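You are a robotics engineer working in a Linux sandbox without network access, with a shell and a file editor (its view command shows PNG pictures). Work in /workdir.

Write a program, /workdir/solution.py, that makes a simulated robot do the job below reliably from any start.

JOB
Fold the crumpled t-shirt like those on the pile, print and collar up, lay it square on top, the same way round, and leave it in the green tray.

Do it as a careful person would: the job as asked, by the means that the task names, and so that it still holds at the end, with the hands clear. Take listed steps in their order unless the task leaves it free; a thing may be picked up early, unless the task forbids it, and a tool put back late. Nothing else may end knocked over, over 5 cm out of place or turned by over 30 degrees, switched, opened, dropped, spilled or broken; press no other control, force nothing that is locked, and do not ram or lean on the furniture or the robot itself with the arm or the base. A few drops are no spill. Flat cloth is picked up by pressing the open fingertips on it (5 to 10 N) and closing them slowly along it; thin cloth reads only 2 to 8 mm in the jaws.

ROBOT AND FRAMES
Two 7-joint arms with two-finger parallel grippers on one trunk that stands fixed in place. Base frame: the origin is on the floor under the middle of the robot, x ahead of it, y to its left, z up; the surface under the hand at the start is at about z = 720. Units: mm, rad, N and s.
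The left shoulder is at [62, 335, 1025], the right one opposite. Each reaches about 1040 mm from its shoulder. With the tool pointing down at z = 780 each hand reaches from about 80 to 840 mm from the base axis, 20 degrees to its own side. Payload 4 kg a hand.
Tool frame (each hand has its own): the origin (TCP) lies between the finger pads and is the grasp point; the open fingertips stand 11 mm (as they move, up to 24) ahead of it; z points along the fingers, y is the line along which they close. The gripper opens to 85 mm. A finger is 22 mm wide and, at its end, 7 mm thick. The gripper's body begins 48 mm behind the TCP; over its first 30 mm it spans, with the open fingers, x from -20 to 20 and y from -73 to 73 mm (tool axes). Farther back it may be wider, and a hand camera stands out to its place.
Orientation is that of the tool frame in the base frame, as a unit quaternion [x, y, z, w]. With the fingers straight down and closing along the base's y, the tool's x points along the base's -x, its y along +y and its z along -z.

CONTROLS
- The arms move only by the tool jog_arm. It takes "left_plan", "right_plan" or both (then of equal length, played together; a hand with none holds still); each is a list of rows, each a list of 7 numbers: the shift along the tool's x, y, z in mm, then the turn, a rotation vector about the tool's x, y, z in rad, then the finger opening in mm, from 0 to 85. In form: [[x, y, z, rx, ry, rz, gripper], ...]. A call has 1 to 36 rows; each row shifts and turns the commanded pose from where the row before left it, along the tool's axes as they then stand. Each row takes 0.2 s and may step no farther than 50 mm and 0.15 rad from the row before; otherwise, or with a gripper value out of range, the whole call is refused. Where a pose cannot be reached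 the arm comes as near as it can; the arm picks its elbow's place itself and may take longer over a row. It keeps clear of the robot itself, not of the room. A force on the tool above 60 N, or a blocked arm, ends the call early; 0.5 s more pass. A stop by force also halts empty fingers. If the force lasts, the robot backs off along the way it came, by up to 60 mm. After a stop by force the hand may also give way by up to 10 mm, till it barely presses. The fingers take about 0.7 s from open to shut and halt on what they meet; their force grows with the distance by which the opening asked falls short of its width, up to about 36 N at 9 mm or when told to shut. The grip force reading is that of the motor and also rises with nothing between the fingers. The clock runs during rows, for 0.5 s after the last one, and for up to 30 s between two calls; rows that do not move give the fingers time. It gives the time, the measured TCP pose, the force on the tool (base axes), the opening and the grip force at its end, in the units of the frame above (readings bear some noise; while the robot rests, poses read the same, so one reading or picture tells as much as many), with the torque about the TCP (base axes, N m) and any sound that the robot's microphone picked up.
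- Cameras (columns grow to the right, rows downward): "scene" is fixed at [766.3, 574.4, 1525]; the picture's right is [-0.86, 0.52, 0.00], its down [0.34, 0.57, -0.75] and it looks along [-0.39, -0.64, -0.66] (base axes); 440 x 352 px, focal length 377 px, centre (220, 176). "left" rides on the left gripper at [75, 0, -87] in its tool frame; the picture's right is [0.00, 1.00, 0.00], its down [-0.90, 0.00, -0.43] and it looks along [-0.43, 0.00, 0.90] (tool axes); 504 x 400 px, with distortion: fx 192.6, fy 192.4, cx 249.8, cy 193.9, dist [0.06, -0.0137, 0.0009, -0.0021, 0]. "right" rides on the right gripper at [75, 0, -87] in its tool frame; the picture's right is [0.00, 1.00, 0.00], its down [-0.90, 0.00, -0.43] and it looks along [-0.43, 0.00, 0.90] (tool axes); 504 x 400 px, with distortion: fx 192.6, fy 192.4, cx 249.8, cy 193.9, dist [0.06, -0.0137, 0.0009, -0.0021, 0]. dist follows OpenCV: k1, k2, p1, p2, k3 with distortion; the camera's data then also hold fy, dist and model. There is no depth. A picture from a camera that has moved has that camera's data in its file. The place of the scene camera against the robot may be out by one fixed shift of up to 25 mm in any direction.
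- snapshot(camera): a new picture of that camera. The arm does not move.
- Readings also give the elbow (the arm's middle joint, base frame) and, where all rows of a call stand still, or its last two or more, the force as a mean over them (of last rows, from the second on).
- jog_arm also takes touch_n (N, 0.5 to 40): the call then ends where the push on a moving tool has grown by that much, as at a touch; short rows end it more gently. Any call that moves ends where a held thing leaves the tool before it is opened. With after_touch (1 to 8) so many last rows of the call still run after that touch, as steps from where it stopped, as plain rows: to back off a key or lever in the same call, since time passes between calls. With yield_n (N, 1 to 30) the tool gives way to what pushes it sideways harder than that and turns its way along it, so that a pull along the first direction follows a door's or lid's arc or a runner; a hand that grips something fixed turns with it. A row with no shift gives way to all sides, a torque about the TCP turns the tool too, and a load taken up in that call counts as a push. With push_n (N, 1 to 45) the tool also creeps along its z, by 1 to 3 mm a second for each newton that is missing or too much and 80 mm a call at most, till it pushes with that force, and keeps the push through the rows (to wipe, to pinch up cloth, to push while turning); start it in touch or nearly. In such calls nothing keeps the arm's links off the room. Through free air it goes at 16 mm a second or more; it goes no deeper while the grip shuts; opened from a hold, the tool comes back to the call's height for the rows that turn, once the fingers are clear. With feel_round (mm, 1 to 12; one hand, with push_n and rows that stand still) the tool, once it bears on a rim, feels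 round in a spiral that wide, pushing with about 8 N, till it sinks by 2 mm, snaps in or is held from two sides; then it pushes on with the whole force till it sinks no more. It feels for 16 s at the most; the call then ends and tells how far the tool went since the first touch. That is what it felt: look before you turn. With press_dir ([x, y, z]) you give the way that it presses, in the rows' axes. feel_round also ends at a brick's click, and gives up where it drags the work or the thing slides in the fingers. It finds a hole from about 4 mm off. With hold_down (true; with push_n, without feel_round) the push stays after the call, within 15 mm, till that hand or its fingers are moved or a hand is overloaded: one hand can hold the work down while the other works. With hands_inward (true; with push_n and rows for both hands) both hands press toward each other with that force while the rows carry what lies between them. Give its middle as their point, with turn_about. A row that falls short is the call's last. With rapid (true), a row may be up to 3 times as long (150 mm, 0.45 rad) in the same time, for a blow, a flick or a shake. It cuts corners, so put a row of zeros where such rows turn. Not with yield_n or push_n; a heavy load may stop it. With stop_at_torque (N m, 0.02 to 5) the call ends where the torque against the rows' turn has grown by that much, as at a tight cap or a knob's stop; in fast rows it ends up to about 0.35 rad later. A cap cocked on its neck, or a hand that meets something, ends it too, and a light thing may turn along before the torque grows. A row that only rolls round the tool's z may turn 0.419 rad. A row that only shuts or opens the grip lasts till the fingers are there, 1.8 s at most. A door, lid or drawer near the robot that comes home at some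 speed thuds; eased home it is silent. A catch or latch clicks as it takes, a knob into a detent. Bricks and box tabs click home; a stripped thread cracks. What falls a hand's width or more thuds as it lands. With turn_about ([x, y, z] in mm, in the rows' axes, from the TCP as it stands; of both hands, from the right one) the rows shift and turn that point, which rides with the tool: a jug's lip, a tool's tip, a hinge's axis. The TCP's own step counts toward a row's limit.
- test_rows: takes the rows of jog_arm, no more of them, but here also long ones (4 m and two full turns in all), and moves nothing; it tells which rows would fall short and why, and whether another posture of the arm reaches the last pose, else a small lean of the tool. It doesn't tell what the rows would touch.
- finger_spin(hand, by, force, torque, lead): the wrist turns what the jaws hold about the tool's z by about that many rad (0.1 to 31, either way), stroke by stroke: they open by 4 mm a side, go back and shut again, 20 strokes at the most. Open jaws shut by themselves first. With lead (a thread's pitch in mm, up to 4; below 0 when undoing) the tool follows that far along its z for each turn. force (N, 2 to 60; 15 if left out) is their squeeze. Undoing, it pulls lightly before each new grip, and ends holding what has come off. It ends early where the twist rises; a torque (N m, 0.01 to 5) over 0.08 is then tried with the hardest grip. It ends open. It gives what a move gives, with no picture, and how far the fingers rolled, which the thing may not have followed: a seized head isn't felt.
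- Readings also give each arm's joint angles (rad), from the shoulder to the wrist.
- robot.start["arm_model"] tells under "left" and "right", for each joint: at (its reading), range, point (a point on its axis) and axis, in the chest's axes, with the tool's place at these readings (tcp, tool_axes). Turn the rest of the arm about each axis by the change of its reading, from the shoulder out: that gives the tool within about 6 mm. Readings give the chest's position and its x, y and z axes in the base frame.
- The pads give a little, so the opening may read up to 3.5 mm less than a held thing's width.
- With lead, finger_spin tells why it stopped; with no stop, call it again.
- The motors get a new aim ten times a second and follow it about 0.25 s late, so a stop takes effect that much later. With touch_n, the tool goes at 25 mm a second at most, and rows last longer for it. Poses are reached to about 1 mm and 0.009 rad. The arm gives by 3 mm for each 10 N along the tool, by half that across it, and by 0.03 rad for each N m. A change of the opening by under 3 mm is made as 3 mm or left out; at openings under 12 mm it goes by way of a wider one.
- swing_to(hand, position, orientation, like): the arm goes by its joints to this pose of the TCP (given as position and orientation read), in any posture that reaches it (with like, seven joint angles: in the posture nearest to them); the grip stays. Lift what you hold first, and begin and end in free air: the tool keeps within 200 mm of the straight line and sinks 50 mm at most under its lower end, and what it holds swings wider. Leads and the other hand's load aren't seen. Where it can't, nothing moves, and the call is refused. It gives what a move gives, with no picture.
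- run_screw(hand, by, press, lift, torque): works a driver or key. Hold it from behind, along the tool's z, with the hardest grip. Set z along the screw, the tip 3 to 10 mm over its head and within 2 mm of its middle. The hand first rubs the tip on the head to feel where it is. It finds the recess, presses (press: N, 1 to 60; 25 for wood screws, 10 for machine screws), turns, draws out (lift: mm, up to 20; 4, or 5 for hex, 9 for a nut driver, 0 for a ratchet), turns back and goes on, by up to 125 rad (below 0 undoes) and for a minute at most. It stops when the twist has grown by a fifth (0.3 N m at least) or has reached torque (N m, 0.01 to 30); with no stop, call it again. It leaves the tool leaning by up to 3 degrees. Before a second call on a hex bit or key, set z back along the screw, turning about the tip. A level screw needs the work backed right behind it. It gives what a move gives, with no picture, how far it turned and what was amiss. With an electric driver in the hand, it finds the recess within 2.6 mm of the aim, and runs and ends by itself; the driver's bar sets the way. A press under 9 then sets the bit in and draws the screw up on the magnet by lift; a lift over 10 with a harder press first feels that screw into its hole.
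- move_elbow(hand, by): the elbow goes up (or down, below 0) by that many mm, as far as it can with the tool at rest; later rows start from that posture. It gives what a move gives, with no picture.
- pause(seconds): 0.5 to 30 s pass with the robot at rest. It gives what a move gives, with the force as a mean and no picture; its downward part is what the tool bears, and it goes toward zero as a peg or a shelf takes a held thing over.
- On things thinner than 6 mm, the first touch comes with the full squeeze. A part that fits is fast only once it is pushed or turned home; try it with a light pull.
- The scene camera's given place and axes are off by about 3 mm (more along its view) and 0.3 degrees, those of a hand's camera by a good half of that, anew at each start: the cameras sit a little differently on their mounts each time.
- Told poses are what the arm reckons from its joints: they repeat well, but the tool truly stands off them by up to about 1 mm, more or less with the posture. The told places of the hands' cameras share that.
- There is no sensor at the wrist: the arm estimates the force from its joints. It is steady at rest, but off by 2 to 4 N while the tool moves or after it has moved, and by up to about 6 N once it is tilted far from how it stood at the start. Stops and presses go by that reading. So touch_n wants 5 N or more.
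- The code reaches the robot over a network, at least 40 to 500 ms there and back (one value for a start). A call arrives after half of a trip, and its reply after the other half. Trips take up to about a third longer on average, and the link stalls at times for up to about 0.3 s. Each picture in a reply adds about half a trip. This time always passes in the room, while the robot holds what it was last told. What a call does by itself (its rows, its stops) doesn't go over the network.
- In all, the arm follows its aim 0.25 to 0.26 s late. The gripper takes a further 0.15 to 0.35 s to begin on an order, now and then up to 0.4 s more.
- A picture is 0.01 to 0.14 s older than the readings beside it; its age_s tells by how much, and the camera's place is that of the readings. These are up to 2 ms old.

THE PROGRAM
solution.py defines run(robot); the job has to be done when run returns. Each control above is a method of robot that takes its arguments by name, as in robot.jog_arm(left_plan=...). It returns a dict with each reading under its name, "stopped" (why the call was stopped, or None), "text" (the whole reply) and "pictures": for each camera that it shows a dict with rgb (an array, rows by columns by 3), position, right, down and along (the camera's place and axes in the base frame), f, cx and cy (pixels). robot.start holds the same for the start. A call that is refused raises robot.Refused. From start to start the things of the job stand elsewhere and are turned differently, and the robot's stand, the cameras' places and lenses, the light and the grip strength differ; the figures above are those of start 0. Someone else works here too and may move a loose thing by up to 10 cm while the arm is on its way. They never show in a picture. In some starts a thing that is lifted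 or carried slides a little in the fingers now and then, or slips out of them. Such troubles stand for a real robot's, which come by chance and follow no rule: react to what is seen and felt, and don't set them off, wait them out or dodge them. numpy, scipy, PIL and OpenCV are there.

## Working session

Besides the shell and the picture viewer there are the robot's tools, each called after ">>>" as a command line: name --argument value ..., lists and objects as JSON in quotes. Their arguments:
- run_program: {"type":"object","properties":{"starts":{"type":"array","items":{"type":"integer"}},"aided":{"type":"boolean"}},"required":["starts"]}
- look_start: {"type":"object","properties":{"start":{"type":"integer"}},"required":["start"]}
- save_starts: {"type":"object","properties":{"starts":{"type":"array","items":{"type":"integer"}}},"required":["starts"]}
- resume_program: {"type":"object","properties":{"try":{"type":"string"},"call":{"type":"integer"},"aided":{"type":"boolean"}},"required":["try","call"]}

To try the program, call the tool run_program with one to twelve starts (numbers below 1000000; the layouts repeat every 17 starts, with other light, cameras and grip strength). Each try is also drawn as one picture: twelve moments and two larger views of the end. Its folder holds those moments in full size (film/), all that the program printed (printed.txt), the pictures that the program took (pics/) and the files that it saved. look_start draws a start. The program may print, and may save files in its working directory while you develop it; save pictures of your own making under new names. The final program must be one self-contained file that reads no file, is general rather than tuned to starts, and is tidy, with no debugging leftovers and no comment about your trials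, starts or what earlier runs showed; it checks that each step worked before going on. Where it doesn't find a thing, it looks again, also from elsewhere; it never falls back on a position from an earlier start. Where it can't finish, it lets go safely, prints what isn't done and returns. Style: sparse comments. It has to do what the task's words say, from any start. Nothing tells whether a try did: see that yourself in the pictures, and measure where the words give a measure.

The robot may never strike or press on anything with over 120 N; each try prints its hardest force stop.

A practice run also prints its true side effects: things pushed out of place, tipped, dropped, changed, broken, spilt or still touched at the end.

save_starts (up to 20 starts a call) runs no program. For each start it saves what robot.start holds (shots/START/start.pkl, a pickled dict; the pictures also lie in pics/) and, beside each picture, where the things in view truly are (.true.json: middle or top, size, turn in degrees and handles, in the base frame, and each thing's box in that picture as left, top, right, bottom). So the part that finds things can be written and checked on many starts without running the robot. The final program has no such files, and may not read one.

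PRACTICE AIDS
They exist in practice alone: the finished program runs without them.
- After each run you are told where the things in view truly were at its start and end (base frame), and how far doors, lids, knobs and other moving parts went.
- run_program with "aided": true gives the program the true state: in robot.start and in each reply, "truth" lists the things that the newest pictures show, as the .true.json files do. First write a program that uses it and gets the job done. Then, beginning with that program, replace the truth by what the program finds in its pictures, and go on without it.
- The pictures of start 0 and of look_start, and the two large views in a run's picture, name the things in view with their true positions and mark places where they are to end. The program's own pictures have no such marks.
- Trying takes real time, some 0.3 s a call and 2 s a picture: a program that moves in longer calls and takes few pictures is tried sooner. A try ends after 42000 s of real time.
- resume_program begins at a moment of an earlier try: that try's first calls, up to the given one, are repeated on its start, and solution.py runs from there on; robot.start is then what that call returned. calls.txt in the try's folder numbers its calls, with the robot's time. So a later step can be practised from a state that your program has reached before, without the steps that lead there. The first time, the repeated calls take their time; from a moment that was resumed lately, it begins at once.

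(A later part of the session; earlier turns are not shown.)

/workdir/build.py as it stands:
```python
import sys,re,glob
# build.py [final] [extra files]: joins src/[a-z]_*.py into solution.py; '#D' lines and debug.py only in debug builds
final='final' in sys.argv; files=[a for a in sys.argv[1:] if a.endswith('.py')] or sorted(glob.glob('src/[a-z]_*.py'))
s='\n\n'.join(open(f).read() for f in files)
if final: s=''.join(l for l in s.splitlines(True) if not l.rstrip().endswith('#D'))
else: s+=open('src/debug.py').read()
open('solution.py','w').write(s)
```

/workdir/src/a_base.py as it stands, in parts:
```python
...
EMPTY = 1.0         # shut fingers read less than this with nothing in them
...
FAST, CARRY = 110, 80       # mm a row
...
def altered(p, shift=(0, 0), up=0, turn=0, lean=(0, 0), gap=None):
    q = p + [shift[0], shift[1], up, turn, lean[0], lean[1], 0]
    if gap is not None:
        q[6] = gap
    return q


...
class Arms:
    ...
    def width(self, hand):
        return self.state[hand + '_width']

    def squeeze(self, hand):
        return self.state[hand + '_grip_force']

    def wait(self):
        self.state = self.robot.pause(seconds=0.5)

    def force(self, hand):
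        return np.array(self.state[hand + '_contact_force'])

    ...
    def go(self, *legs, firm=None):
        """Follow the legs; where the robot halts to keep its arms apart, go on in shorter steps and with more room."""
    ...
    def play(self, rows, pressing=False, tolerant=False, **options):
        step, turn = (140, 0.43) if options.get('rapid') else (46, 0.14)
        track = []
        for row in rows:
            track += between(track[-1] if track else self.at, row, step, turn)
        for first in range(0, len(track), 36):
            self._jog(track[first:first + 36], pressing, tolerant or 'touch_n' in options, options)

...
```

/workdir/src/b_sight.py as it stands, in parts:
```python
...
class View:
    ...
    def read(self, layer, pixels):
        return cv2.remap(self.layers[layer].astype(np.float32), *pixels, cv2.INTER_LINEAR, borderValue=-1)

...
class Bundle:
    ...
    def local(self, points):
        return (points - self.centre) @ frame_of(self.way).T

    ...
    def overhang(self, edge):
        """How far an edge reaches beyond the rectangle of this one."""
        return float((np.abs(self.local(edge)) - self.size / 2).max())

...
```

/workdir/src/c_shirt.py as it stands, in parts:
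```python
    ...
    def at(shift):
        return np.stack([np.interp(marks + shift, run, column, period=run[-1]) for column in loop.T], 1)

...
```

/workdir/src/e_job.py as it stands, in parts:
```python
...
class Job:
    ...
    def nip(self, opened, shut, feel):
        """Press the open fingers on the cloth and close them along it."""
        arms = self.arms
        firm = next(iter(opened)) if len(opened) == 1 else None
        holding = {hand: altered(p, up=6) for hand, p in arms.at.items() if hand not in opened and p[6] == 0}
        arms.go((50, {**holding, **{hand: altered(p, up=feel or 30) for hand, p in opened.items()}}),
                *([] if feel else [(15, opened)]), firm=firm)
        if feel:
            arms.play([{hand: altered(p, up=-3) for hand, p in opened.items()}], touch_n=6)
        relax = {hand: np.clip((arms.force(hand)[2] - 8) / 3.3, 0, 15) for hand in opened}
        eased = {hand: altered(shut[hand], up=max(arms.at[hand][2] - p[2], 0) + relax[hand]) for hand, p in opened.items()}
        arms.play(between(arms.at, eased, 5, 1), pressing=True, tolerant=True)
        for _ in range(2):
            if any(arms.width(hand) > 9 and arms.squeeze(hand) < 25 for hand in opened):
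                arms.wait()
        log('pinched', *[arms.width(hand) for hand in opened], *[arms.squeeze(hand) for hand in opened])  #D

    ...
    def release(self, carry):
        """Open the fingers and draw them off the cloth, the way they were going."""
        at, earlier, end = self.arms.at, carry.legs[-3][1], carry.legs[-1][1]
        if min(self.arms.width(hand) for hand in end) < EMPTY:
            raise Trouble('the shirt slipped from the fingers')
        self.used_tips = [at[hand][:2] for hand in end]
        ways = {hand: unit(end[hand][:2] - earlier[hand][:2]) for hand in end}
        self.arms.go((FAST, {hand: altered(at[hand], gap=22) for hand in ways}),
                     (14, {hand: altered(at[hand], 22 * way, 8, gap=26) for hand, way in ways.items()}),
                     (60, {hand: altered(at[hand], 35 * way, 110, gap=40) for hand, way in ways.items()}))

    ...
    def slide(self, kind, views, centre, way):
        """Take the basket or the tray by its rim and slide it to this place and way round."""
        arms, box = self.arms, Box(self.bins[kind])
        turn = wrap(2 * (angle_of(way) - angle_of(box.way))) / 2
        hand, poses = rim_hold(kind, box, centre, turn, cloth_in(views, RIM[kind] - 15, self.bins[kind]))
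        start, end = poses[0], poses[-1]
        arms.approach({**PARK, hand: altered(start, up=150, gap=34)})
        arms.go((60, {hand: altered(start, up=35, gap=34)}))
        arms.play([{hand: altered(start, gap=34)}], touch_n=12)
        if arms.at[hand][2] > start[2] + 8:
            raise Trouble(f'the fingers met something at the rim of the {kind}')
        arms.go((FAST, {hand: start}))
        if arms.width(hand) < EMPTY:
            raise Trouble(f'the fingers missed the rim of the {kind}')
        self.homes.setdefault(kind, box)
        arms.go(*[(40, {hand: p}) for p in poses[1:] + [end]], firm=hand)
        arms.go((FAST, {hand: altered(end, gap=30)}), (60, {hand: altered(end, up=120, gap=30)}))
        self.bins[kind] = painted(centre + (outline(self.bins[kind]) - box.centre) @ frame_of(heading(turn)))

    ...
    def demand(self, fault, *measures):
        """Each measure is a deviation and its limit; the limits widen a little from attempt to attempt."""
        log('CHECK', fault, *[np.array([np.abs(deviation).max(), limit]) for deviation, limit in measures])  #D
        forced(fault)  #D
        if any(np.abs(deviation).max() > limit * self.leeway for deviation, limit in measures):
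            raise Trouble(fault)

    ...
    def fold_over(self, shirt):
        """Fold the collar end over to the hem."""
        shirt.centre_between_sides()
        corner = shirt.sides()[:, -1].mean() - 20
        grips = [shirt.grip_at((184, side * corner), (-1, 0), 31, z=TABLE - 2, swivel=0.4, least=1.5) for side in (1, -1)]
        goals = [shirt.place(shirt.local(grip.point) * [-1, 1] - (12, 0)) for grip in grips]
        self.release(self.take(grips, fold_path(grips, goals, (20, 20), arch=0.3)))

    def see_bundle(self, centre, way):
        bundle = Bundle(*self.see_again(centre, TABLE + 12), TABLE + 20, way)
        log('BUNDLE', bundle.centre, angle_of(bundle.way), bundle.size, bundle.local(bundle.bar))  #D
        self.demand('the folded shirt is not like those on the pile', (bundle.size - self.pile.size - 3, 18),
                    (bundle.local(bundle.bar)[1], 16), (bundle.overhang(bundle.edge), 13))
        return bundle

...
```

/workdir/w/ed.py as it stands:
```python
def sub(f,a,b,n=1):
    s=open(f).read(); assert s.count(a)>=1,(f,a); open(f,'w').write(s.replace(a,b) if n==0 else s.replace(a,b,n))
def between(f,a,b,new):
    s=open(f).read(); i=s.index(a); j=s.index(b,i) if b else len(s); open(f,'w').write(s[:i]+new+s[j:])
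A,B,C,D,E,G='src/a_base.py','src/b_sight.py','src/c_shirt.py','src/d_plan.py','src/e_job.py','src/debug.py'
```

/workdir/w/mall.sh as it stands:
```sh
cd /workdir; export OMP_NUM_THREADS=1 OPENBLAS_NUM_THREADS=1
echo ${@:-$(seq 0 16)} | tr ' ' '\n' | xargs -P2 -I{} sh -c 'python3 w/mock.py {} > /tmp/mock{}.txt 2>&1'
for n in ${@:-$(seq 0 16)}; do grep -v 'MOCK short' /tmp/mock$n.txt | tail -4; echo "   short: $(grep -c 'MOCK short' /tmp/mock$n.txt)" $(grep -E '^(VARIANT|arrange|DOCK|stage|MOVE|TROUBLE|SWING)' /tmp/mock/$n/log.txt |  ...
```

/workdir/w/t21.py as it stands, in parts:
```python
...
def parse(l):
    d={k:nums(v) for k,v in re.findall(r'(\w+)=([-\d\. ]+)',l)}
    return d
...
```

```bash
cd /workdir && cat src/b_sight.py src/c_shirt.py
```

```text
# ---------------------------------------------------------------- sight
# Pictures are turned into maps of level planes: rows along x, columns along y.

CELL = 2.0
ORIGIN = np.array([100.0, -1150.0])
GRID = np.stack(np.meshgrid(np.arange(520), np.arange(1150), indexing='ij'), -1) * CELL + ORIGIN
FAR, RIGHT = 900.0, -570.0      # nothing is moved nearer to the walls than this
RIM = {'basket': TABLE + 45, 'tray': TABLE + 60}
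OPEN_FINGER = [(0, 400), (0, 322), (45, 282), (90, 280), (112, 264), (148, 222), (168, 215), (184, 218),
               (190, 250), (164, 306), (170, 338), (198, 316), (250, 316), (250, 400)]
SHUT_FINGER = [(0, 400), (0, 368), (172, 254), (200, 256), (216, 218), (230, 206), (250, 206), (250, 400)]


def sample(chart, points):
    index = np.round((np.asarray(points) - ORIGIN) / CELL).astype(int)
    return chart[np.clip(index[..., 0], 0, chart.shape[0] - 1), np.clip(index[..., 1], 0, chart.shape[1] - 1)]


def painted(polygon):
    chart = np.zeros(GRID.shape[:2], np.uint8)
    cv2.fillPoly(chart, [np.round((polygon - ORIGIN) / CELL * 16).astype(np.int32)[:, ::-1]], 1, shift=4)
    return chart > 0


def depth_in(mask):
    """Distance to the edge of a mask, positive inside."""
    inside, outside = (cv2.distanceTransform(m.astype(np.uint8), cv2.DIST_L2, 5) for m in (mask, ~mask))
    return CELL * np.clip(np.where(mask, inside - 0.5, 0.5 - outside), -1e3, 1e3)


def opened(mask, mm):
    size = int(mm / CELL) | 1
    disc = cv2.getStructuringElement(cv2.MORPH_ELLIPSE, (size, size))
    return cv2.morphologyEx(mask.astype(np.uint8), cv2.MORPH_OPEN, disc) > 0


def closed(mask, mm):
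    return ~opened(~mask, mm)


def blurred(chart, mm):
    return cv2.GaussianBlur(chart, (0, 0), mm / CELL)


def area(mask):
    return float(mask.sum()) * CELL ** 2


def middle_of(mask):
    return GRID[mask].mean(0)


def outline(mask):
    """Edge of the largest patch, counter-clockwise; None without one."""
    contours, _ = cv2.findContours(mask.astype(np.uint8), cv2.RETR_EXTERNAL, cv2.CHAIN_APPROX_NONE)
    if not contours:
        return None
    points = max(contours, key=cv2.contourArea)[:, 0, ::-1] * CELL + ORIGIN
    return points if cv2.contourArea(points.astype(np.float32), True) > 0 else points[::-1]


def patch(mask):
    edge = outline(mask)
    return mask if edge is None else painted(edge)


def hull(mask):
    edge = outline(mask)
    return mask if edge is None else painted(cv2.convexHull(edge.astype(np.float32))[:, 0])


class View:
    """One picture of a hand's camera, sorted into kinds of surface. `finger` outlines what the gripper's left half hides."""

    def __init__(self, picture, finger=OPEN_FINGER):
        self.camera, self.level, self.grid = picture, None, None
        rgb = cv2.GaussianBlur(np.asarray(picture['rgb'], np.float32), (0, 0), 0.7)
        logs = np.log(rgb + 4)
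        red, yellow = logs[..., 0] - logs[..., 1], logs[..., 1] - logs[..., 2]
        seen = np.ones(red.shape, np.uint8)
        cv2.fillPoly(seen, [np.array(finger), np.multiply(finger, [-1, 1]) + [498, 0]], 0)
        seen[310:, -8:] = 0
        wood = (seen > 0) & (red > 0.12) & (red < 0.65) & (yellow > 0.2) & (np.abs(yellow - red - 0.15) < 0.3)
        if wood.mean() > 0.05:
            red += np.clip(0.4 - np.median(red[wood]), -0.02, 0.14)
            yellow += np.clip(0.5 - np.median(yellow[wood]), -0.02, 0.16)
        lit = rgb.max(2) > 22
        glare = np.clip((rgb[..., 1] - 180) / 50, 0, 1)     # overexposed yellow turns pale
        cloth = np.minimum.reduce([yellow - 0.17 - 1.8 * red, yellow - 0.57 + 0.12 * glare, 2 * red + 0.1])
        self.layers = {
            'seen': seen - 0.5,
            'cloth': np.where(lit, cloth, -0.3),
            'tray': np.where(lit, np.minimum(-0.15 - red, yellow - 0.2), -0.3),
            'basket': np.where(lit, np.minimum(0.05 - yellow, -0.03 - red), -0.3),
            'wood': np.where(lit, np.minimum(red - 0.1, yellow - np.maximum(0.2, 1.15 * red - 0.15)), -0.3),
            'yellow': yellow,
            'light': logs[..., 1]}

    def pixels(self, points, z):
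        c = self.camera
        frame = np.array([c['right'], c['down'], c['along']], np.float32)
        offsets, drop = (points - c['position'][:2]).astype(np.float32), np.float32(z - c['position'][2])
        rays = offsets @ frame[:, :2].T + drop * frame[:, 2]
        x, y = (rays[..., i] / np.maximum(rays[..., 2], 1) for i in (0, 1))
        k1, k2, p1, p2, fx, fy, cx, cy = np.float32([*c['dist'][:4], c['f'], c['fy'], c['cx'], c['cy']])
        r = np.minimum(x * x + y * y, 3.5)
        bulge = 1 + k1 * r + k2 * r * r
        return ((x * bulge + 2 * p1 * x * y + p2 * (r + 2 * x * x)) * fx + cx,
                np.where(r < 3.2, (y * bulge + p1 * (r + 2 * y * y) + 2 * p2 * x * y) * fy + cy, np.float32(-9)))

    def read(self, layer, pixels):
        return cv2.remap(self.layers[layer].astype(np.float32), *pixels, cv2.INTER_LINEAR, borderValue=-1)

    def chart(self, layer, z):
        if z != self.level:
            self.level, self.grid = z, self.pixels(GRID, z)
        return self.read(layer, self.grid)

    def mask(self, layer, z):
        return (self.chart(layer, z) > 0) & (self.chart('seen', z) > 0.4)


def agreed(views, layer, z):
    """Where all views that see a place show this surface there."""
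    some = np.any([view.mask(layer, z) for view in views], 0)
    return some & np.all([view.mask(layer, z) | ~view.mask('seen', z) for view in views], 0)


def cloth_in(views, z, within):
    """The largest piece of cloth within a region, with its dark folds filled in."""
    return patch(opened(closed(agreed(views, 'cloth', z) & within, 22), 8))


def container(views, kind):
    """Footprint of the basket or the tray; None if it is not in view."""
    top, foot = (hull(opened(np.any([view.mask(kind, z) for view in views], 0), 5)) for z in (RIM[kind], TABLE))
    return top & foot if area(top & foot) > 9000 else None


def table_top(views, things):
    """The table, from its near edge and from where its colour or brightness breaks off on the left."""
    x, y = GRID[:, 0, 0], GRID[0, :, 1]
    known = np.any([view.mask('seen', TABLE) for view in views], 0)
    top = np.any([view.mask(layer, TABLE) for view in views for layer in ('wood', 'cloth', 'tray', 'basket')], 0)
    gaps, nearest = ndimage.distance_transform_edt(~known, return_indices=True)
    top = patch(opened(closed(top[tuple(nearest)], 24) & (gaps * CELL < 70), 60))
    near = np.median(x[top.argmax(0)][np.abs(y) < 450])
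    rows = (x > max(near + 30, 340)) & (x < 800)
    light = np.percentile(views[0].chart('light', TABLE)[rows], 70, axis=0)
    ends = (top[rows].mean(0) < 0.3) | (np.roll(light, 6) - light > 0.25)
    taken = y[things.any(0)]
    left, right = y[ends & (y > taken.max() + 110)].min(initial=y[-1]), min(RIGHT, taken.min())
    return (GRID[..., 0] > near) & (GRID[..., 0] < FAR) & (GRID[..., 1] < left) & (GRID[..., 1] > right)


class Box:
    """The smallest rectangle round a mask; `way` runs along its longer side."""

    def __init__(self, mask):
        centre, size, degrees = cv2.minAreaRect(outline(mask).astype(np.float32))
        self.centre, self.size = np.array(centre), np.sort(size)[::-1] + CELL
        self.way = heading(np.radians(degrees + 90 * (size[1] > size[0])))

    def offset(self, centre, way):
        """How far it is from this place and way round, in mm."""
        return max(dist(self.centre, centre), 100 * abs(self.way @ left_of(way)))


def print_marks(view, mask, z):
    """How much bluer than the cloth each place within the mask is."""
    yellow, seen = view.chart('yellow', z), view.mask('seen', z) & (depth_in(mask) > 12)
    return seen * (np.median(yellow[seen]) - yellow) if seen.any() else np.zeros(mask.shape)


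def print_bar(views, mask, z):
    """Middle of the solid bar under the collar; None if it does not show."""
    middles = []
    for view in views:
        solid = blurred(print_marks(view, mask, z), 4)
        if solid.max() > 0.54:
            labels, _ = ndimage.label(solid > 0.6 * solid.max())
            middles.append(middle_of(labels == labels.flat[solid.argmax()]))
    return np.mean(middles, 0) if middles else None


def spots_round(centre, way, length, width):
    """A rectangular grid of places."""
    return centre + np.stack(np.mgrid[-length / 2:length / 2:CELL, -width / 2:width / 2:CELL], -1) @ frame_of(way)


def relief(views, spots):
    """Heights of the cloth over a grid of places: where its grain looks alike in two views."""
    def grain(view, z):
        light = view.read('light', view.pixels(spots, z))
        light = blurred(light, 1.2) - blurred(light, 6)
        return light / np.sqrt(blurred(light ** 2, 4.5) + 1e-6)

    heights = TABLE + np.arange(20, 120, 2)
    return heights[np.argmax([blurred(grain(views[0], z) * grain(views[1], z), 9) for z in heights], 0)]


class Bundle:
    """A folded shirt, print up: centre, way to the collar, length and width."""

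    def __init__(self, views, mask, z, way=None):
        self.mask, self.z, self.edge, self.bar = mask, z, outline(mask), print_bar(views, mask, z)
        if self.bar is None:
            raise Trouble('no print shows on the folded shirt')
        if way is None:
            offsets, marks = GRID[mask] - self.bar, np.mean([print_marks(view, mask, z)[mask] for view in views], 0)
            lettering = np.clip(marks - 0.12, 0, 0.3) * (np.linalg.norm(offsets, axis=1) > 22)
            way = -lettering @ offsets
        self.way = heading(min(angle_of(way) + np.radians(np.arange(-40, 40.1, 0.5)), key=self.unevenness))
        low, high = self.extent(self.way)
        self.size, self.centre = high - low, (low + high) / 2 @ frame_of(self.way)
        self.length, self.width = self.size

    def local(self, points):
        return (points - self.centre) @ frame_of(self.way).T

    def extent(self, way):
        return np.percentile(self.edge @ frame_of(way).T, (4, 96), axis=0)

    def unevenness(self, angle):
        """How far the edge runs from the two sides and the folded end of its rectangle."""
        way = heading(angle)
        along, across = self.edge @ way, self.edge @ left_of(way)
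        (back, right), (_, left) = self.extent(way)
        return np.minimum(np.abs([along - back, across - right, across - left]).min(0), 15).mean()

    def overhang(self, edge):
        """How far an edge reaches beyond the rectangle of this one."""
        return float((np.abs(self.local(edge)) - self.size / 2).max())

    def grips(self):
        """Grips at the two corners of the folded end."""
        along, across = self.local(self.edge).T
        corners = np.array([-1, 1]) * (self.width / 2 - 20)
        back = np.mean([along[np.abs(across - corner) < 10].min() for corner in corners])
        return [Grip(self.centre + (back, corner) @ frame_of(self.way), self.way, 30, swivel=0) for corner in corners]


def pile_in(views, tray):
    """The uppermost shirt in the tray, with whatever hangs from it."""
    def cloth_at(z):
        mask = cloth_in(views, z, depth_in(tray) > -30)
        if area(mask) < 12000:
            raise Trouble('no pile shows in the tray')
        return mask

    z = np.percentile(relief(views, spots_round(middle_of(cloth_at(RIM['tray'])), (1, 0), 100, 100)), 70)
    return Bundle(views, cloth_at(z - 4), z)
# ---------------------------------------------------------------- the shirt's shape
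# Shirt coordinates: from its middle toward the collar, and to the left of that.

HEM, ARMPIT, CUFF, SLEEVE = (-194, 143), (29, 145), (29, 178), (86, 224)
SHOULDER_TIP, NECK, BAR = (162, 119), (196, 48), (108, 0)
HALF_OUTLINE = np.array([HEM, ARMPIT, CUFF, SLEEVE, (138, 160), SHOULDER_TIP, NECK, (185, 0)], float)
LEVELS = np.linspace(-170, 150, 9)
HOME = np.array([600.0, 0.0])
HOLDS = {'hem': (HEM, (0.8, -0.6)), 'shoulders': (SHOULDER_TIP, (-0.92, -0.4)), 'sleeves': (SLEEVE, (0, -1))}


def beads(ring, spacing):
    """Evenly spaced points on a counter-clockwise ring, and the inward way at each."""
    loop = np.vstack([ring, ring[:1]])
    run = np.append(0, np.cumsum(np.linalg.norm(np.diff(loop, axis=0), axis=1)))
    marks = np.arange(0, run[-1], spacing)

    def at(shift):
        return np.stack([np.interp(marks + shift, run, column, period=run[-1]) for column in loop.T], 1)

    tangent = at(10) - at(-10)
    tangent /= np.maximum(np.linalg.norm(tangent, axis=1, keepdims=True), 1e-6)
    return (at(-3) + at(0) + at(3)) / 3, tangent[:, ::-1] * [-1, 1]


class Pattern:
    """The outline of the flat shirt."""

    def __init__(self):
        mask = painted(np.vstack([HALF_OUTLINE * [1, -1], HALF_OUTLINE[-2::-1]]) + HOME)
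        self.depth = blurred(depth_in(mask), 3)
        self.slope = np.stack(np.gradient(self.depth, CELL), -1)
        self.rim = beads(outline(mask), 5)[0] - HOME

    def likeness(self, points, inward):
        """For edge points in shirt coordinates: how well each lies on the outline, and how deep inside it."""
        depth = sample(self.depth, points + HOME)
        agrees = (sample(self.slope, points + HOME) * inward).sum(-1) > 0.6
        return agrees * np.clip(1.15 - np.abs(depth) / 20, 0, 1), depth

    def score(self, points, inward):
        match, depth = self.likeness(points, inward)
        return match.mean(-1) - 0.5 * (depth < -22).mean(-1)

    def refined(self, edge, inward, centre, angle):
        for _ in range(12):
            frame = frame_of(heading(angle))
            points = (edge - centre) @ frame.T
            match, depth = self.likeness(points, inward @ frame.T)
            slope = sample(self.slope, points + HOME)
            rates = np.column_stack([slope, (slope * points[:, ::-1] * [-1, 1]).sum(1) / 150])
            step = np.linalg.solve(rates.T * match @ rates + np.eye(3), rates.T @ (match * depth))
            centre, angle = centre + step[:2] @ frame, angle + step[2] / 150
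        frame = frame_of(heading(angle))
        return self.score((edge - centre) @ frame.T, inward @ frame.T), centre, angle


PATTERN = Pattern()


class Shirt:
    """The cloth on the table, and the place of the pattern that explains most of its edge."""

    def __init__(self, views, mask):
        self.update(views, mask)
        self.bar = print_bar(views, mask, TABLE + 4)
        fits = [PATTERN.refined(self.edge, self.inward, *guess) for guess in self.guesses()]
        self.score, self.centre, angle = max(((score + self.bar_bonus(centre, angle), centre, angle)
                                              for score, centre, angle in fits), key=lambda fit: fit[0])
        self.way = heading(angle)

    def update(self, views, mask):
        self.views, self.mask, self.depth = views, mask, depth_in(mask)
        self.edge, self.inward = beads(outline(mask), 5)

    def guesses(self):
        """The likeliest centres and angles."""
        middle, shifts, found = middle_of(self.mask), np.mgrid[-168:169:14, -168:169:14].reshape(2, -1).T, []
        for angle in np.radians(np.arange(0, 360, 6)):
            frame = frame_of(heading(angle))
            centres = middle - shifts @ frame
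            scores = PATTERN.score((self.edge[::4] - middle) @ frame.T + shifts[:, None], self.inward[::4] @ frame.T)
            scores += self.bar_bonus(centres, angle)
            found.append((scores.max(), centres[scores.argmax()], angle))
        return [guess[1:] for guess in sorted(found, key=lambda guess: -guess[0])[:14]]

    def bar_bonus(self, centre, angle):
        if self.bar is None:
            return 0
        return 0.12 * (np.linalg.norm(centre + BAR[0] * heading(angle) - self.bar, axis=-1) < 24)

    def place(self, point):
        return self.centre + np.asarray(point) @ frame_of(self.way)

    def local(self, points):
        return (points - self.centre) @ frame_of(self.way).T

    def exposure(self, hold):
        """Mean distance of the pattern's edge from the cloth's edge, round the worse of the two places to hold."""
        rim = PATTERN.rim
        return max(np.abs(sample(self.depth, self.place(rim[np.linalg.norm(rim - point, axis=1) < 45]))).mean()
                   for point in np.multiply(HOLDS[hold][0], [[1, 1], [1, -1]]))

    def flaw(self):
        """Greatest distance between the edges of the pattern and the cloth; sleeves may be curled."""
        rim = PATTERN.rim
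        body = rim[(rim[:, 0] < ARMPIT[0] - 10) | (np.abs(rim[:, 1]) < 130)]
        return -float(min(sample(self.depth, self.place(body)).min(),
                          sample(PATTERN.depth, self.local(self.edge) + HOME).min()))

    def wrinkles(self):
        """Depth of the darkest shading on the body."""
        spots = np.stack(np.mgrid[-170:165:2, -120:121:2], -1)
        light = np.mean([view.read('light', view.pixels(self.place(spots), TABLE + 4)) for view in self.views], 0)
        shade = blurred(light, 16) - blurred(light, 4)
        return np.percentile(shade[(spots[..., 0] < 10) | (np.abs(spots[..., 1]) < 85)], 99)

    def flat_on_its_face(self, leeway):
        across = self.local(self.edge)[:, 1]
        return (self.bar is None and self.flaw() < 20 * leeway and self.wrinkles() < 0.055 * leeway ** 2
                and min(across.max(), -across.min()) > ARMPIT[1] + 15)

    def sides(self):
        """Distances of the left and of the right edge from the middle line, at the LEVELS."""
        along, across = self.local(self.edge).T
        return np.array([[(side * across)[np.abs(along - level) < 12].max(initial=0) for level in LEVELS]
                         for side in (1, -1)])

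    def crease(self, view, side, levels):
        """Distance of one folded edge from the middle line, in a close view; None if it does not show."""
        across = np.arange(40, 140)
        pixels = view.pixels(self.place(np.stack(np.meshgrid(levels, side * across, indexing='ij'), -1)), TABLE + 8)
        cloth = ndimage.binary_opening(view.read('cloth', pixels) > 0, np.ones((1, 5)))
        seen = view.read('seen', pixels) > 0.4
        beyond = len(across) + 3 - cloth[:, ::-1].argmax(1)
        found = [across[i] - 4 for row, i in zip(seen, beyond) if i < len(across) and row[i]]
        log('crease', np.array(found[::max(1, len(found) // 8)], float), len(found), 'of', len(levels))  #D
        return np.median(found) if len(found) > 5 else None

    def span(self):
        """Places of the hem and of the collar on the middle line."""
        return np.percentile(self.local(self.edge)[:, 0], (0, 100))

    def centre_between_sides(self):
        slope, offset = np.polyfit(LEVELS, np.subtract(*self.sides()) / 2, 1)
        self.centre, self.way = self.place((0, offset)), unit((1, slope)) @ frame_of(self.way)

    def grip_at(self, point, inward, bite, **options):
        """A grip on the cloth's edge nearest to a point of the pattern."""
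        inward = unit(inward) @ frame_of(self.way)
        target = self.place(point) - 8 * inward
        return Grip(self.edge[np.linalg.norm(self.edge - target, axis=1).argmin()], inward, bite, **options)

    def grips(self, hold):
        point, inward = HOLDS[hold]
        return [self.grip_at(np.multiply(point, [1, side]), np.multiply(inward, [1, side]), 22) for side in (1, -1)]

    def ends(self):
        """Grips at the two places of the edge that lie farthest apart."""
        spans = np.linalg.norm(self.edge[:, None] - self.edge, axis=2)
        return [tip_grip(self.mask, self.edge[i]) for i in np.unravel_index(spans.argmax(), spans.shape)]


def tip_grip(mask, tip, **options):
    points = GRID[mask]
    return Grip(tip, unit(points[np.linalg.norm(points - tip, axis=1) < 40].mean(0) - tip), 22, **options)


def loose_tips(mask, **options):
    """Grips on the parts that stick out farthest from a heap, best first."""
    edge, _ = beads(outline(mask), 5)
    reach = np.linalg.norm(edge - middle_of(mask), axis=1) - 0.7 * sample(depth_in(opened(mask, 100)), edge)
    peaks = np.flatnonzero(reach == ndimage.maximum_filter1d(reach, 15, mode='wrap'))
    return [tip_grip(mask, edge[i], **options) for i in sorted(peaks, key=lambda i: -reach[i])]
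```

```bash
cd /workdir && ls runs | tail -20 && grep -h '^pinched' runs/017_*/log.txt runs/016_*/log.txt runs/014_*/log.txt 2>/dev/null | python3 -c "
import sys
P=[]
for l in sys.stdin:
    v=[float(x) for x in l.split()[1:]]
    n=len(v)//2
    P+=list(zip(v[:n],v[n:]))
P.sort(key=lambda p:p[1])
print(len(P)); print(P[:60])
import numpy as np
P=np.array(P)
for lo,hi in ((0,1),(1,1.5),(1.5,2),(2,3),(3,5),(5,9),(9,99)):
    m=(P[:,0]>=lo)&(P[:,0]<hi); print(lo,hi,m.sum(),np.percentile(P[m,1],(0,5,50,100)) if m.any() else '')
"
```

```text
015_start159
015_start160
015_start161
015_start163
015_start165
015_start166
016_start2
016_start7
017_start155
017_start157
017_start158
017_start160
017_start161
017_start162
017_start164
017_start165
017_start166
017_start167
017_start168
017_start169
557
[(0.0, 0.0), (0.4, 0.0), (0.0, 0.1), (0.0, 0.6), (0.0, 0.6), (0.9, 1.2), (3.2, 2.3), (5.6, 2.7), (3.6, 2.9), (3.5, 3.2), (4.0, 3.3), (4.0, 3.3), (2.8, 3.4), (3.6, 3.6), (1.6, 3.6), (4.3, 3.6), (4.8, 3.6), (5.6, 3.7), (6.4, 3.7), (6.0, 3.7), (3.3, 3.8), (3.3, 3.8), (2.1, 3.9), (2.2, 4.0), (3.2, 4.2), (3.0, 4.2), (4.9, 4.3), (2.8, 4.3), (3.2, 4.3), (3.6, 4.4), (3.6, 4.6), (3.2, 4.6), (4.8, 4.6), (2.8, 4.6), (3.6, 4.7), (4.4, 4.7), (4.3, 4.7), (3.5, 4.9), (2.2, 4.9), (2.5, 5.0), (2.8, 5.0), (3.2, 5.1), (3.2, 5.1), (3.9, 5.2), (3.3, 5.2), (3.2, 5.3), (3.5, 5.3), (3.2, 5.3), (4.4, 5.4), (4.3, 5.6), (3.6, 5.6), (2.4, 5.6), (2.8, 5.6), (3.2, 5.7), (2.8, 5.7), (2.8, 5.7), (2.5, 5.8), (6.8, 5.8), (2.9, 5.9), (12.0, 5.9)]
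0 1 7 [ 0.   0.   0.6 25. ]
1 1.5 0 
1.5 2 5 [ 3.6  4.2 13.  34. ]
2 3 250 [ 3.4    5.845 12.    41.   ]
3 5 222 [ 2.3    4.205 10.5   40.   ]
5 9 71 [ 2.7   4.75 19.   36.  ]
9 99 2 [ 5.9    6.605 12.95  20.   ]
```

```bash
cd /workdir && python3 - <<'EOF'
exec(open('w/ed.py').read())
sub(A,"""    def force(self, hand):""","""    def open(self, gap, *hands):
        \"\"\"Open the fingers where they stand, and wait till they have obeyed.\"\"\"
        self.play([{hand: altered(self.at[hand], gap=gap) for hand in hands}], tolerant=True)
        for _ in range(2):
            if any(self.width(hand) < gap - 6 for hand in hands):
                self.wait()

    def force(self, hand):""")
sub(E,"""        self.arms.go((FAST, {hand: altered(at[hand], gap=22) for hand in ways}),
                     (14, {hand""","""        self.arms.open(22, *ways)
        self.arms.go((14, {hand""")
sub(E,"""        arms.go((FAST, {hand: altered(end, gap=30)}), (60, {hand: altered(end, up=120, gap=30)}))""",
"""        arms.open(30, hand)
        arms.go((60, {hand: altered(end, up=120, gap=30)}))""")
sub(E,"""            if any(arms.width(hand) > 9 and arms.squeeze(hand) < 25 for hand in opened):""",
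"""            if any(arms.width(hand) > EMPTY and arms.squeeze(hand) < (25 if arms.width(hand) > 9 else 4.5)
                   for hand in opened):""")
sub(E,"least=1.5","least=1.8")
sub(E,"""        self.demand('the folded shirt is not like those on the pile', (bundle.size - self.pile.size - 3, 18),
                    (bundle.local(bundle.bar)[1], 16), (bundle.overhang(bundle.edge), 13))""",
"""        longer, wider = bundle.size - self.pile.size
        self.demand('the folded shirt is not like those on the pile', (longer + 2, 23), (wider - 3, 18),
                    (bundle.local(bundle.bar)[1], 16), (bundle.overhang(bundle.edge), 13))""")
EOF
grep -h -B1 -A1 'CHECK the folded shirt is not like' runs/017_*/log.txt | grep -E 'BUNDLE|CHECK' | paste - - | cut -c1-160 | head -40
```

```text
BUNDLE 502 -2.35 1.42 172 172 16 1.63	CHECK the folded shirt is not like those on the pile 19 18 1.63 16 2.34 13
BUNDLE 497 -13 1.45 175 175 5.79 2.60	CHECK the folded shirt is not like those on the pile 16 18 2.60 16 2.39 13
BUNDLE 497 -14 1.46 176 175 5.88 2.26	CHECK the folded shirt is not like those on the pile 13 18 2.26 16 1.84 13
BUNDLE 436 137 1.66 194 175 16 2.17	CHECK the folded shirt is not like those on the pile 7.22 18 2.17 16 1.55 13
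BUNDLE 435 136 1.66 194 174 15 2.24	CHECK the folded shirt is not like those on the pile 7.24 18 2.24 16 1.69 13
BUNDLE 543 30 1.44 191 177 16 -1.68	CHECK the folded shirt is not like those on the pile 2.84 18 1.68 16 6.58 13
BUNDLE 543 30 1.45 192 177 16 -1.85	CHECK the folded shirt is not like those on the pile 4.03 18 1.85 16 4.68 13
BUNDLE 549 185 1.76 178 175 7.34 7.99	CHECK the folded shirt is not like those on the pile 11 18 7.99 16 1.92 13
BUNDLE 549 185 1.76 179 175 7.79 7.75	CHECK the folded shirt is not like those on the pile 7.70 18 7.75 16 2.44 13
BUNDLE 498 108 1.57 184 164 15 -0.99	CHECK the folded shirt is not like those on the pile 6.49 18 0.99 16 2.08 13
BUNDLE 496 107 1.61 188 164 15 -4.03	CHECK the folded shirt is not like those on the pile 6.11 18 4.03 16 2.90 13
BUNDLE 558 139 1.61 183 172 1.85 -5.33	CHECK the folded shirt is not like those on the pile 6.82 18 5.33 16 1.79 13
BUNDLE 558 138 1.62 185 173 2.68 -5.30	CHECK the folded shirt is not like those on the pile 3.51 18 5.30 16 1.81 13
BUNDLE 462 112 1.65 189 173 18 6.39	CHECK the folded shirt is not like those on the pile 1.71 18 6.39 16 6.97 13
BUNDLE 463 112 1.65 190 173 19 6.62	CHECK the folded shirt is not like those on the pile 3.44 18 6.62 16 6.51 13
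BUNDLE 456 92 1.62 177 184 17 -0.88	CHECK the folded shirt is not like those on the pile 10 18 0.88 16 2.93 13
BUNDLE 456 92 1.63 178 184 17 -1.35	CHECK the folded shirt is not like those on the pile 11 18 1.35 16 3.18 13
BUNDLE 466 119 1.64 188 179 17 -5.53	CHECK the folded shirt is not like those on the pile 3.08 18 5.53 16 6.31 13
BUNDLE 466 119 1.63 188 179 17 -5.53	CHECK the folded shirt is not like those on the pile 9 18 5.53 16 7.09 13
BUNDLE 651 158 1.62 189 173 15 13	CHECK the folded shirt is not like those on the pile 0.10 18 13 16 2.93 13
BUNDLE 650 158 1.65 189 174 15 12	CHECK the folded shirt is not like those on the pile 2.02 18 12 16 2.16 13
BUNDLE 652 151 1.61 176 171 8.60 1.13	CHECK the folded shirt is not like those on the pile 12 18 1.13 16 4.78 13
BUNDLE 652 150 1.61 176 171 8.85 1.00	CHECK the folded shirt is not like those on the pile 11 18 1.00 16 4.70 13
BUNDLE 446 191 1.59 183 170 15 0.23	CHECK the folded shirt is not like those on the pile 4.62 18 0.23 16 3.82 13
BUNDLE 445 191 1.57 182 170 15 -0.35	CHECK the folded shirt is not like those on the pile 5.12 18 0.35 16 4.04 13
BUNDLE 577 5.04 1.43 181 171 14 14	CHECK the folded shirt is not like those on the pile 8.39 18 14 16 1.69 13
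BUNDLE 577 4.92 1.43 181 171 14 14	CHECK the folded shirt is not like those on the pile 5.57 18 14 16 1.59 13
BUNDLE 485 136 1.55 167 173 21 3.10	CHECK the folded shirt is not like those on the pile 20 18 3.10 16 2.56 13
BUNDLE 482 103 1.65 180 176 6.61 -5.17	CHECK the folded shirt is not like those on the pile 6.63 18 5.17 16 2.37 13
BUNDLE 481 102 1.67 184 177 7.16 -5.48	CHECK the folded shirt is not like those on the pile 6.19 18 5.48 16 1.80 13
```

```bash
cd /workdir && rm -rf /tmp/variants && python3 build.py && time PAT=600 LAX=4 bash w/mall.sh 0 5
```

```text
layout 0 sim 240 real 48 cloth in pile frame [-109.  -95.] [ 86. 107.] gap 62 basket off [ 0. -0.] [ 0. -0.] MB 247
   short: 0 VARIANT {'fail': None},arrange 68 24,stage 70 200 460 0.00 -1.57 tray 0.00 0.00,tip,ends,shoulders,hem,DOCK 400 -200 -0.80,
Trying again: the shirt does not lie neatly on the pile.
layout 5 sim 429 real 78 cloth in pile frame [ -90. -103.] [ 88. 114.] gap 86 basket off [ 0. -0.] [-0.  0.] MB 251
   short: 0 VARIANT {'fail': None},arrange 94 22,stage 0.00 110 520 -84 -1.75 tray 0.00 0.00,tip,ends,shoulders,DOCK 440 -340 0.80,TROUBLE the shirt does not lie neatly on the pile,pile,tip,ends,shoulders,DOCK 440 -320 0.80,
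real	1m19.038s
user	2m5.252s
sys	0m1.395s
```

```bash
cd /workdir && python3 build.py final && python3 -m pyflakes solution.py; python3 -c "import ast;ast.parse(open('solution.py').read())" && grep -nE '#D|log\(|log_|debug|forced|_T\b' solution.py; mkdir -p old/v9 && cp -r src solution.py old/v9/ && wc -l solution.py && awk 'length>130' solution.py | wc -l
```

```text
388:        logs = np.log(rgb + 4)
1433 solution.py
0
python3.13: No module named pyflakes
```

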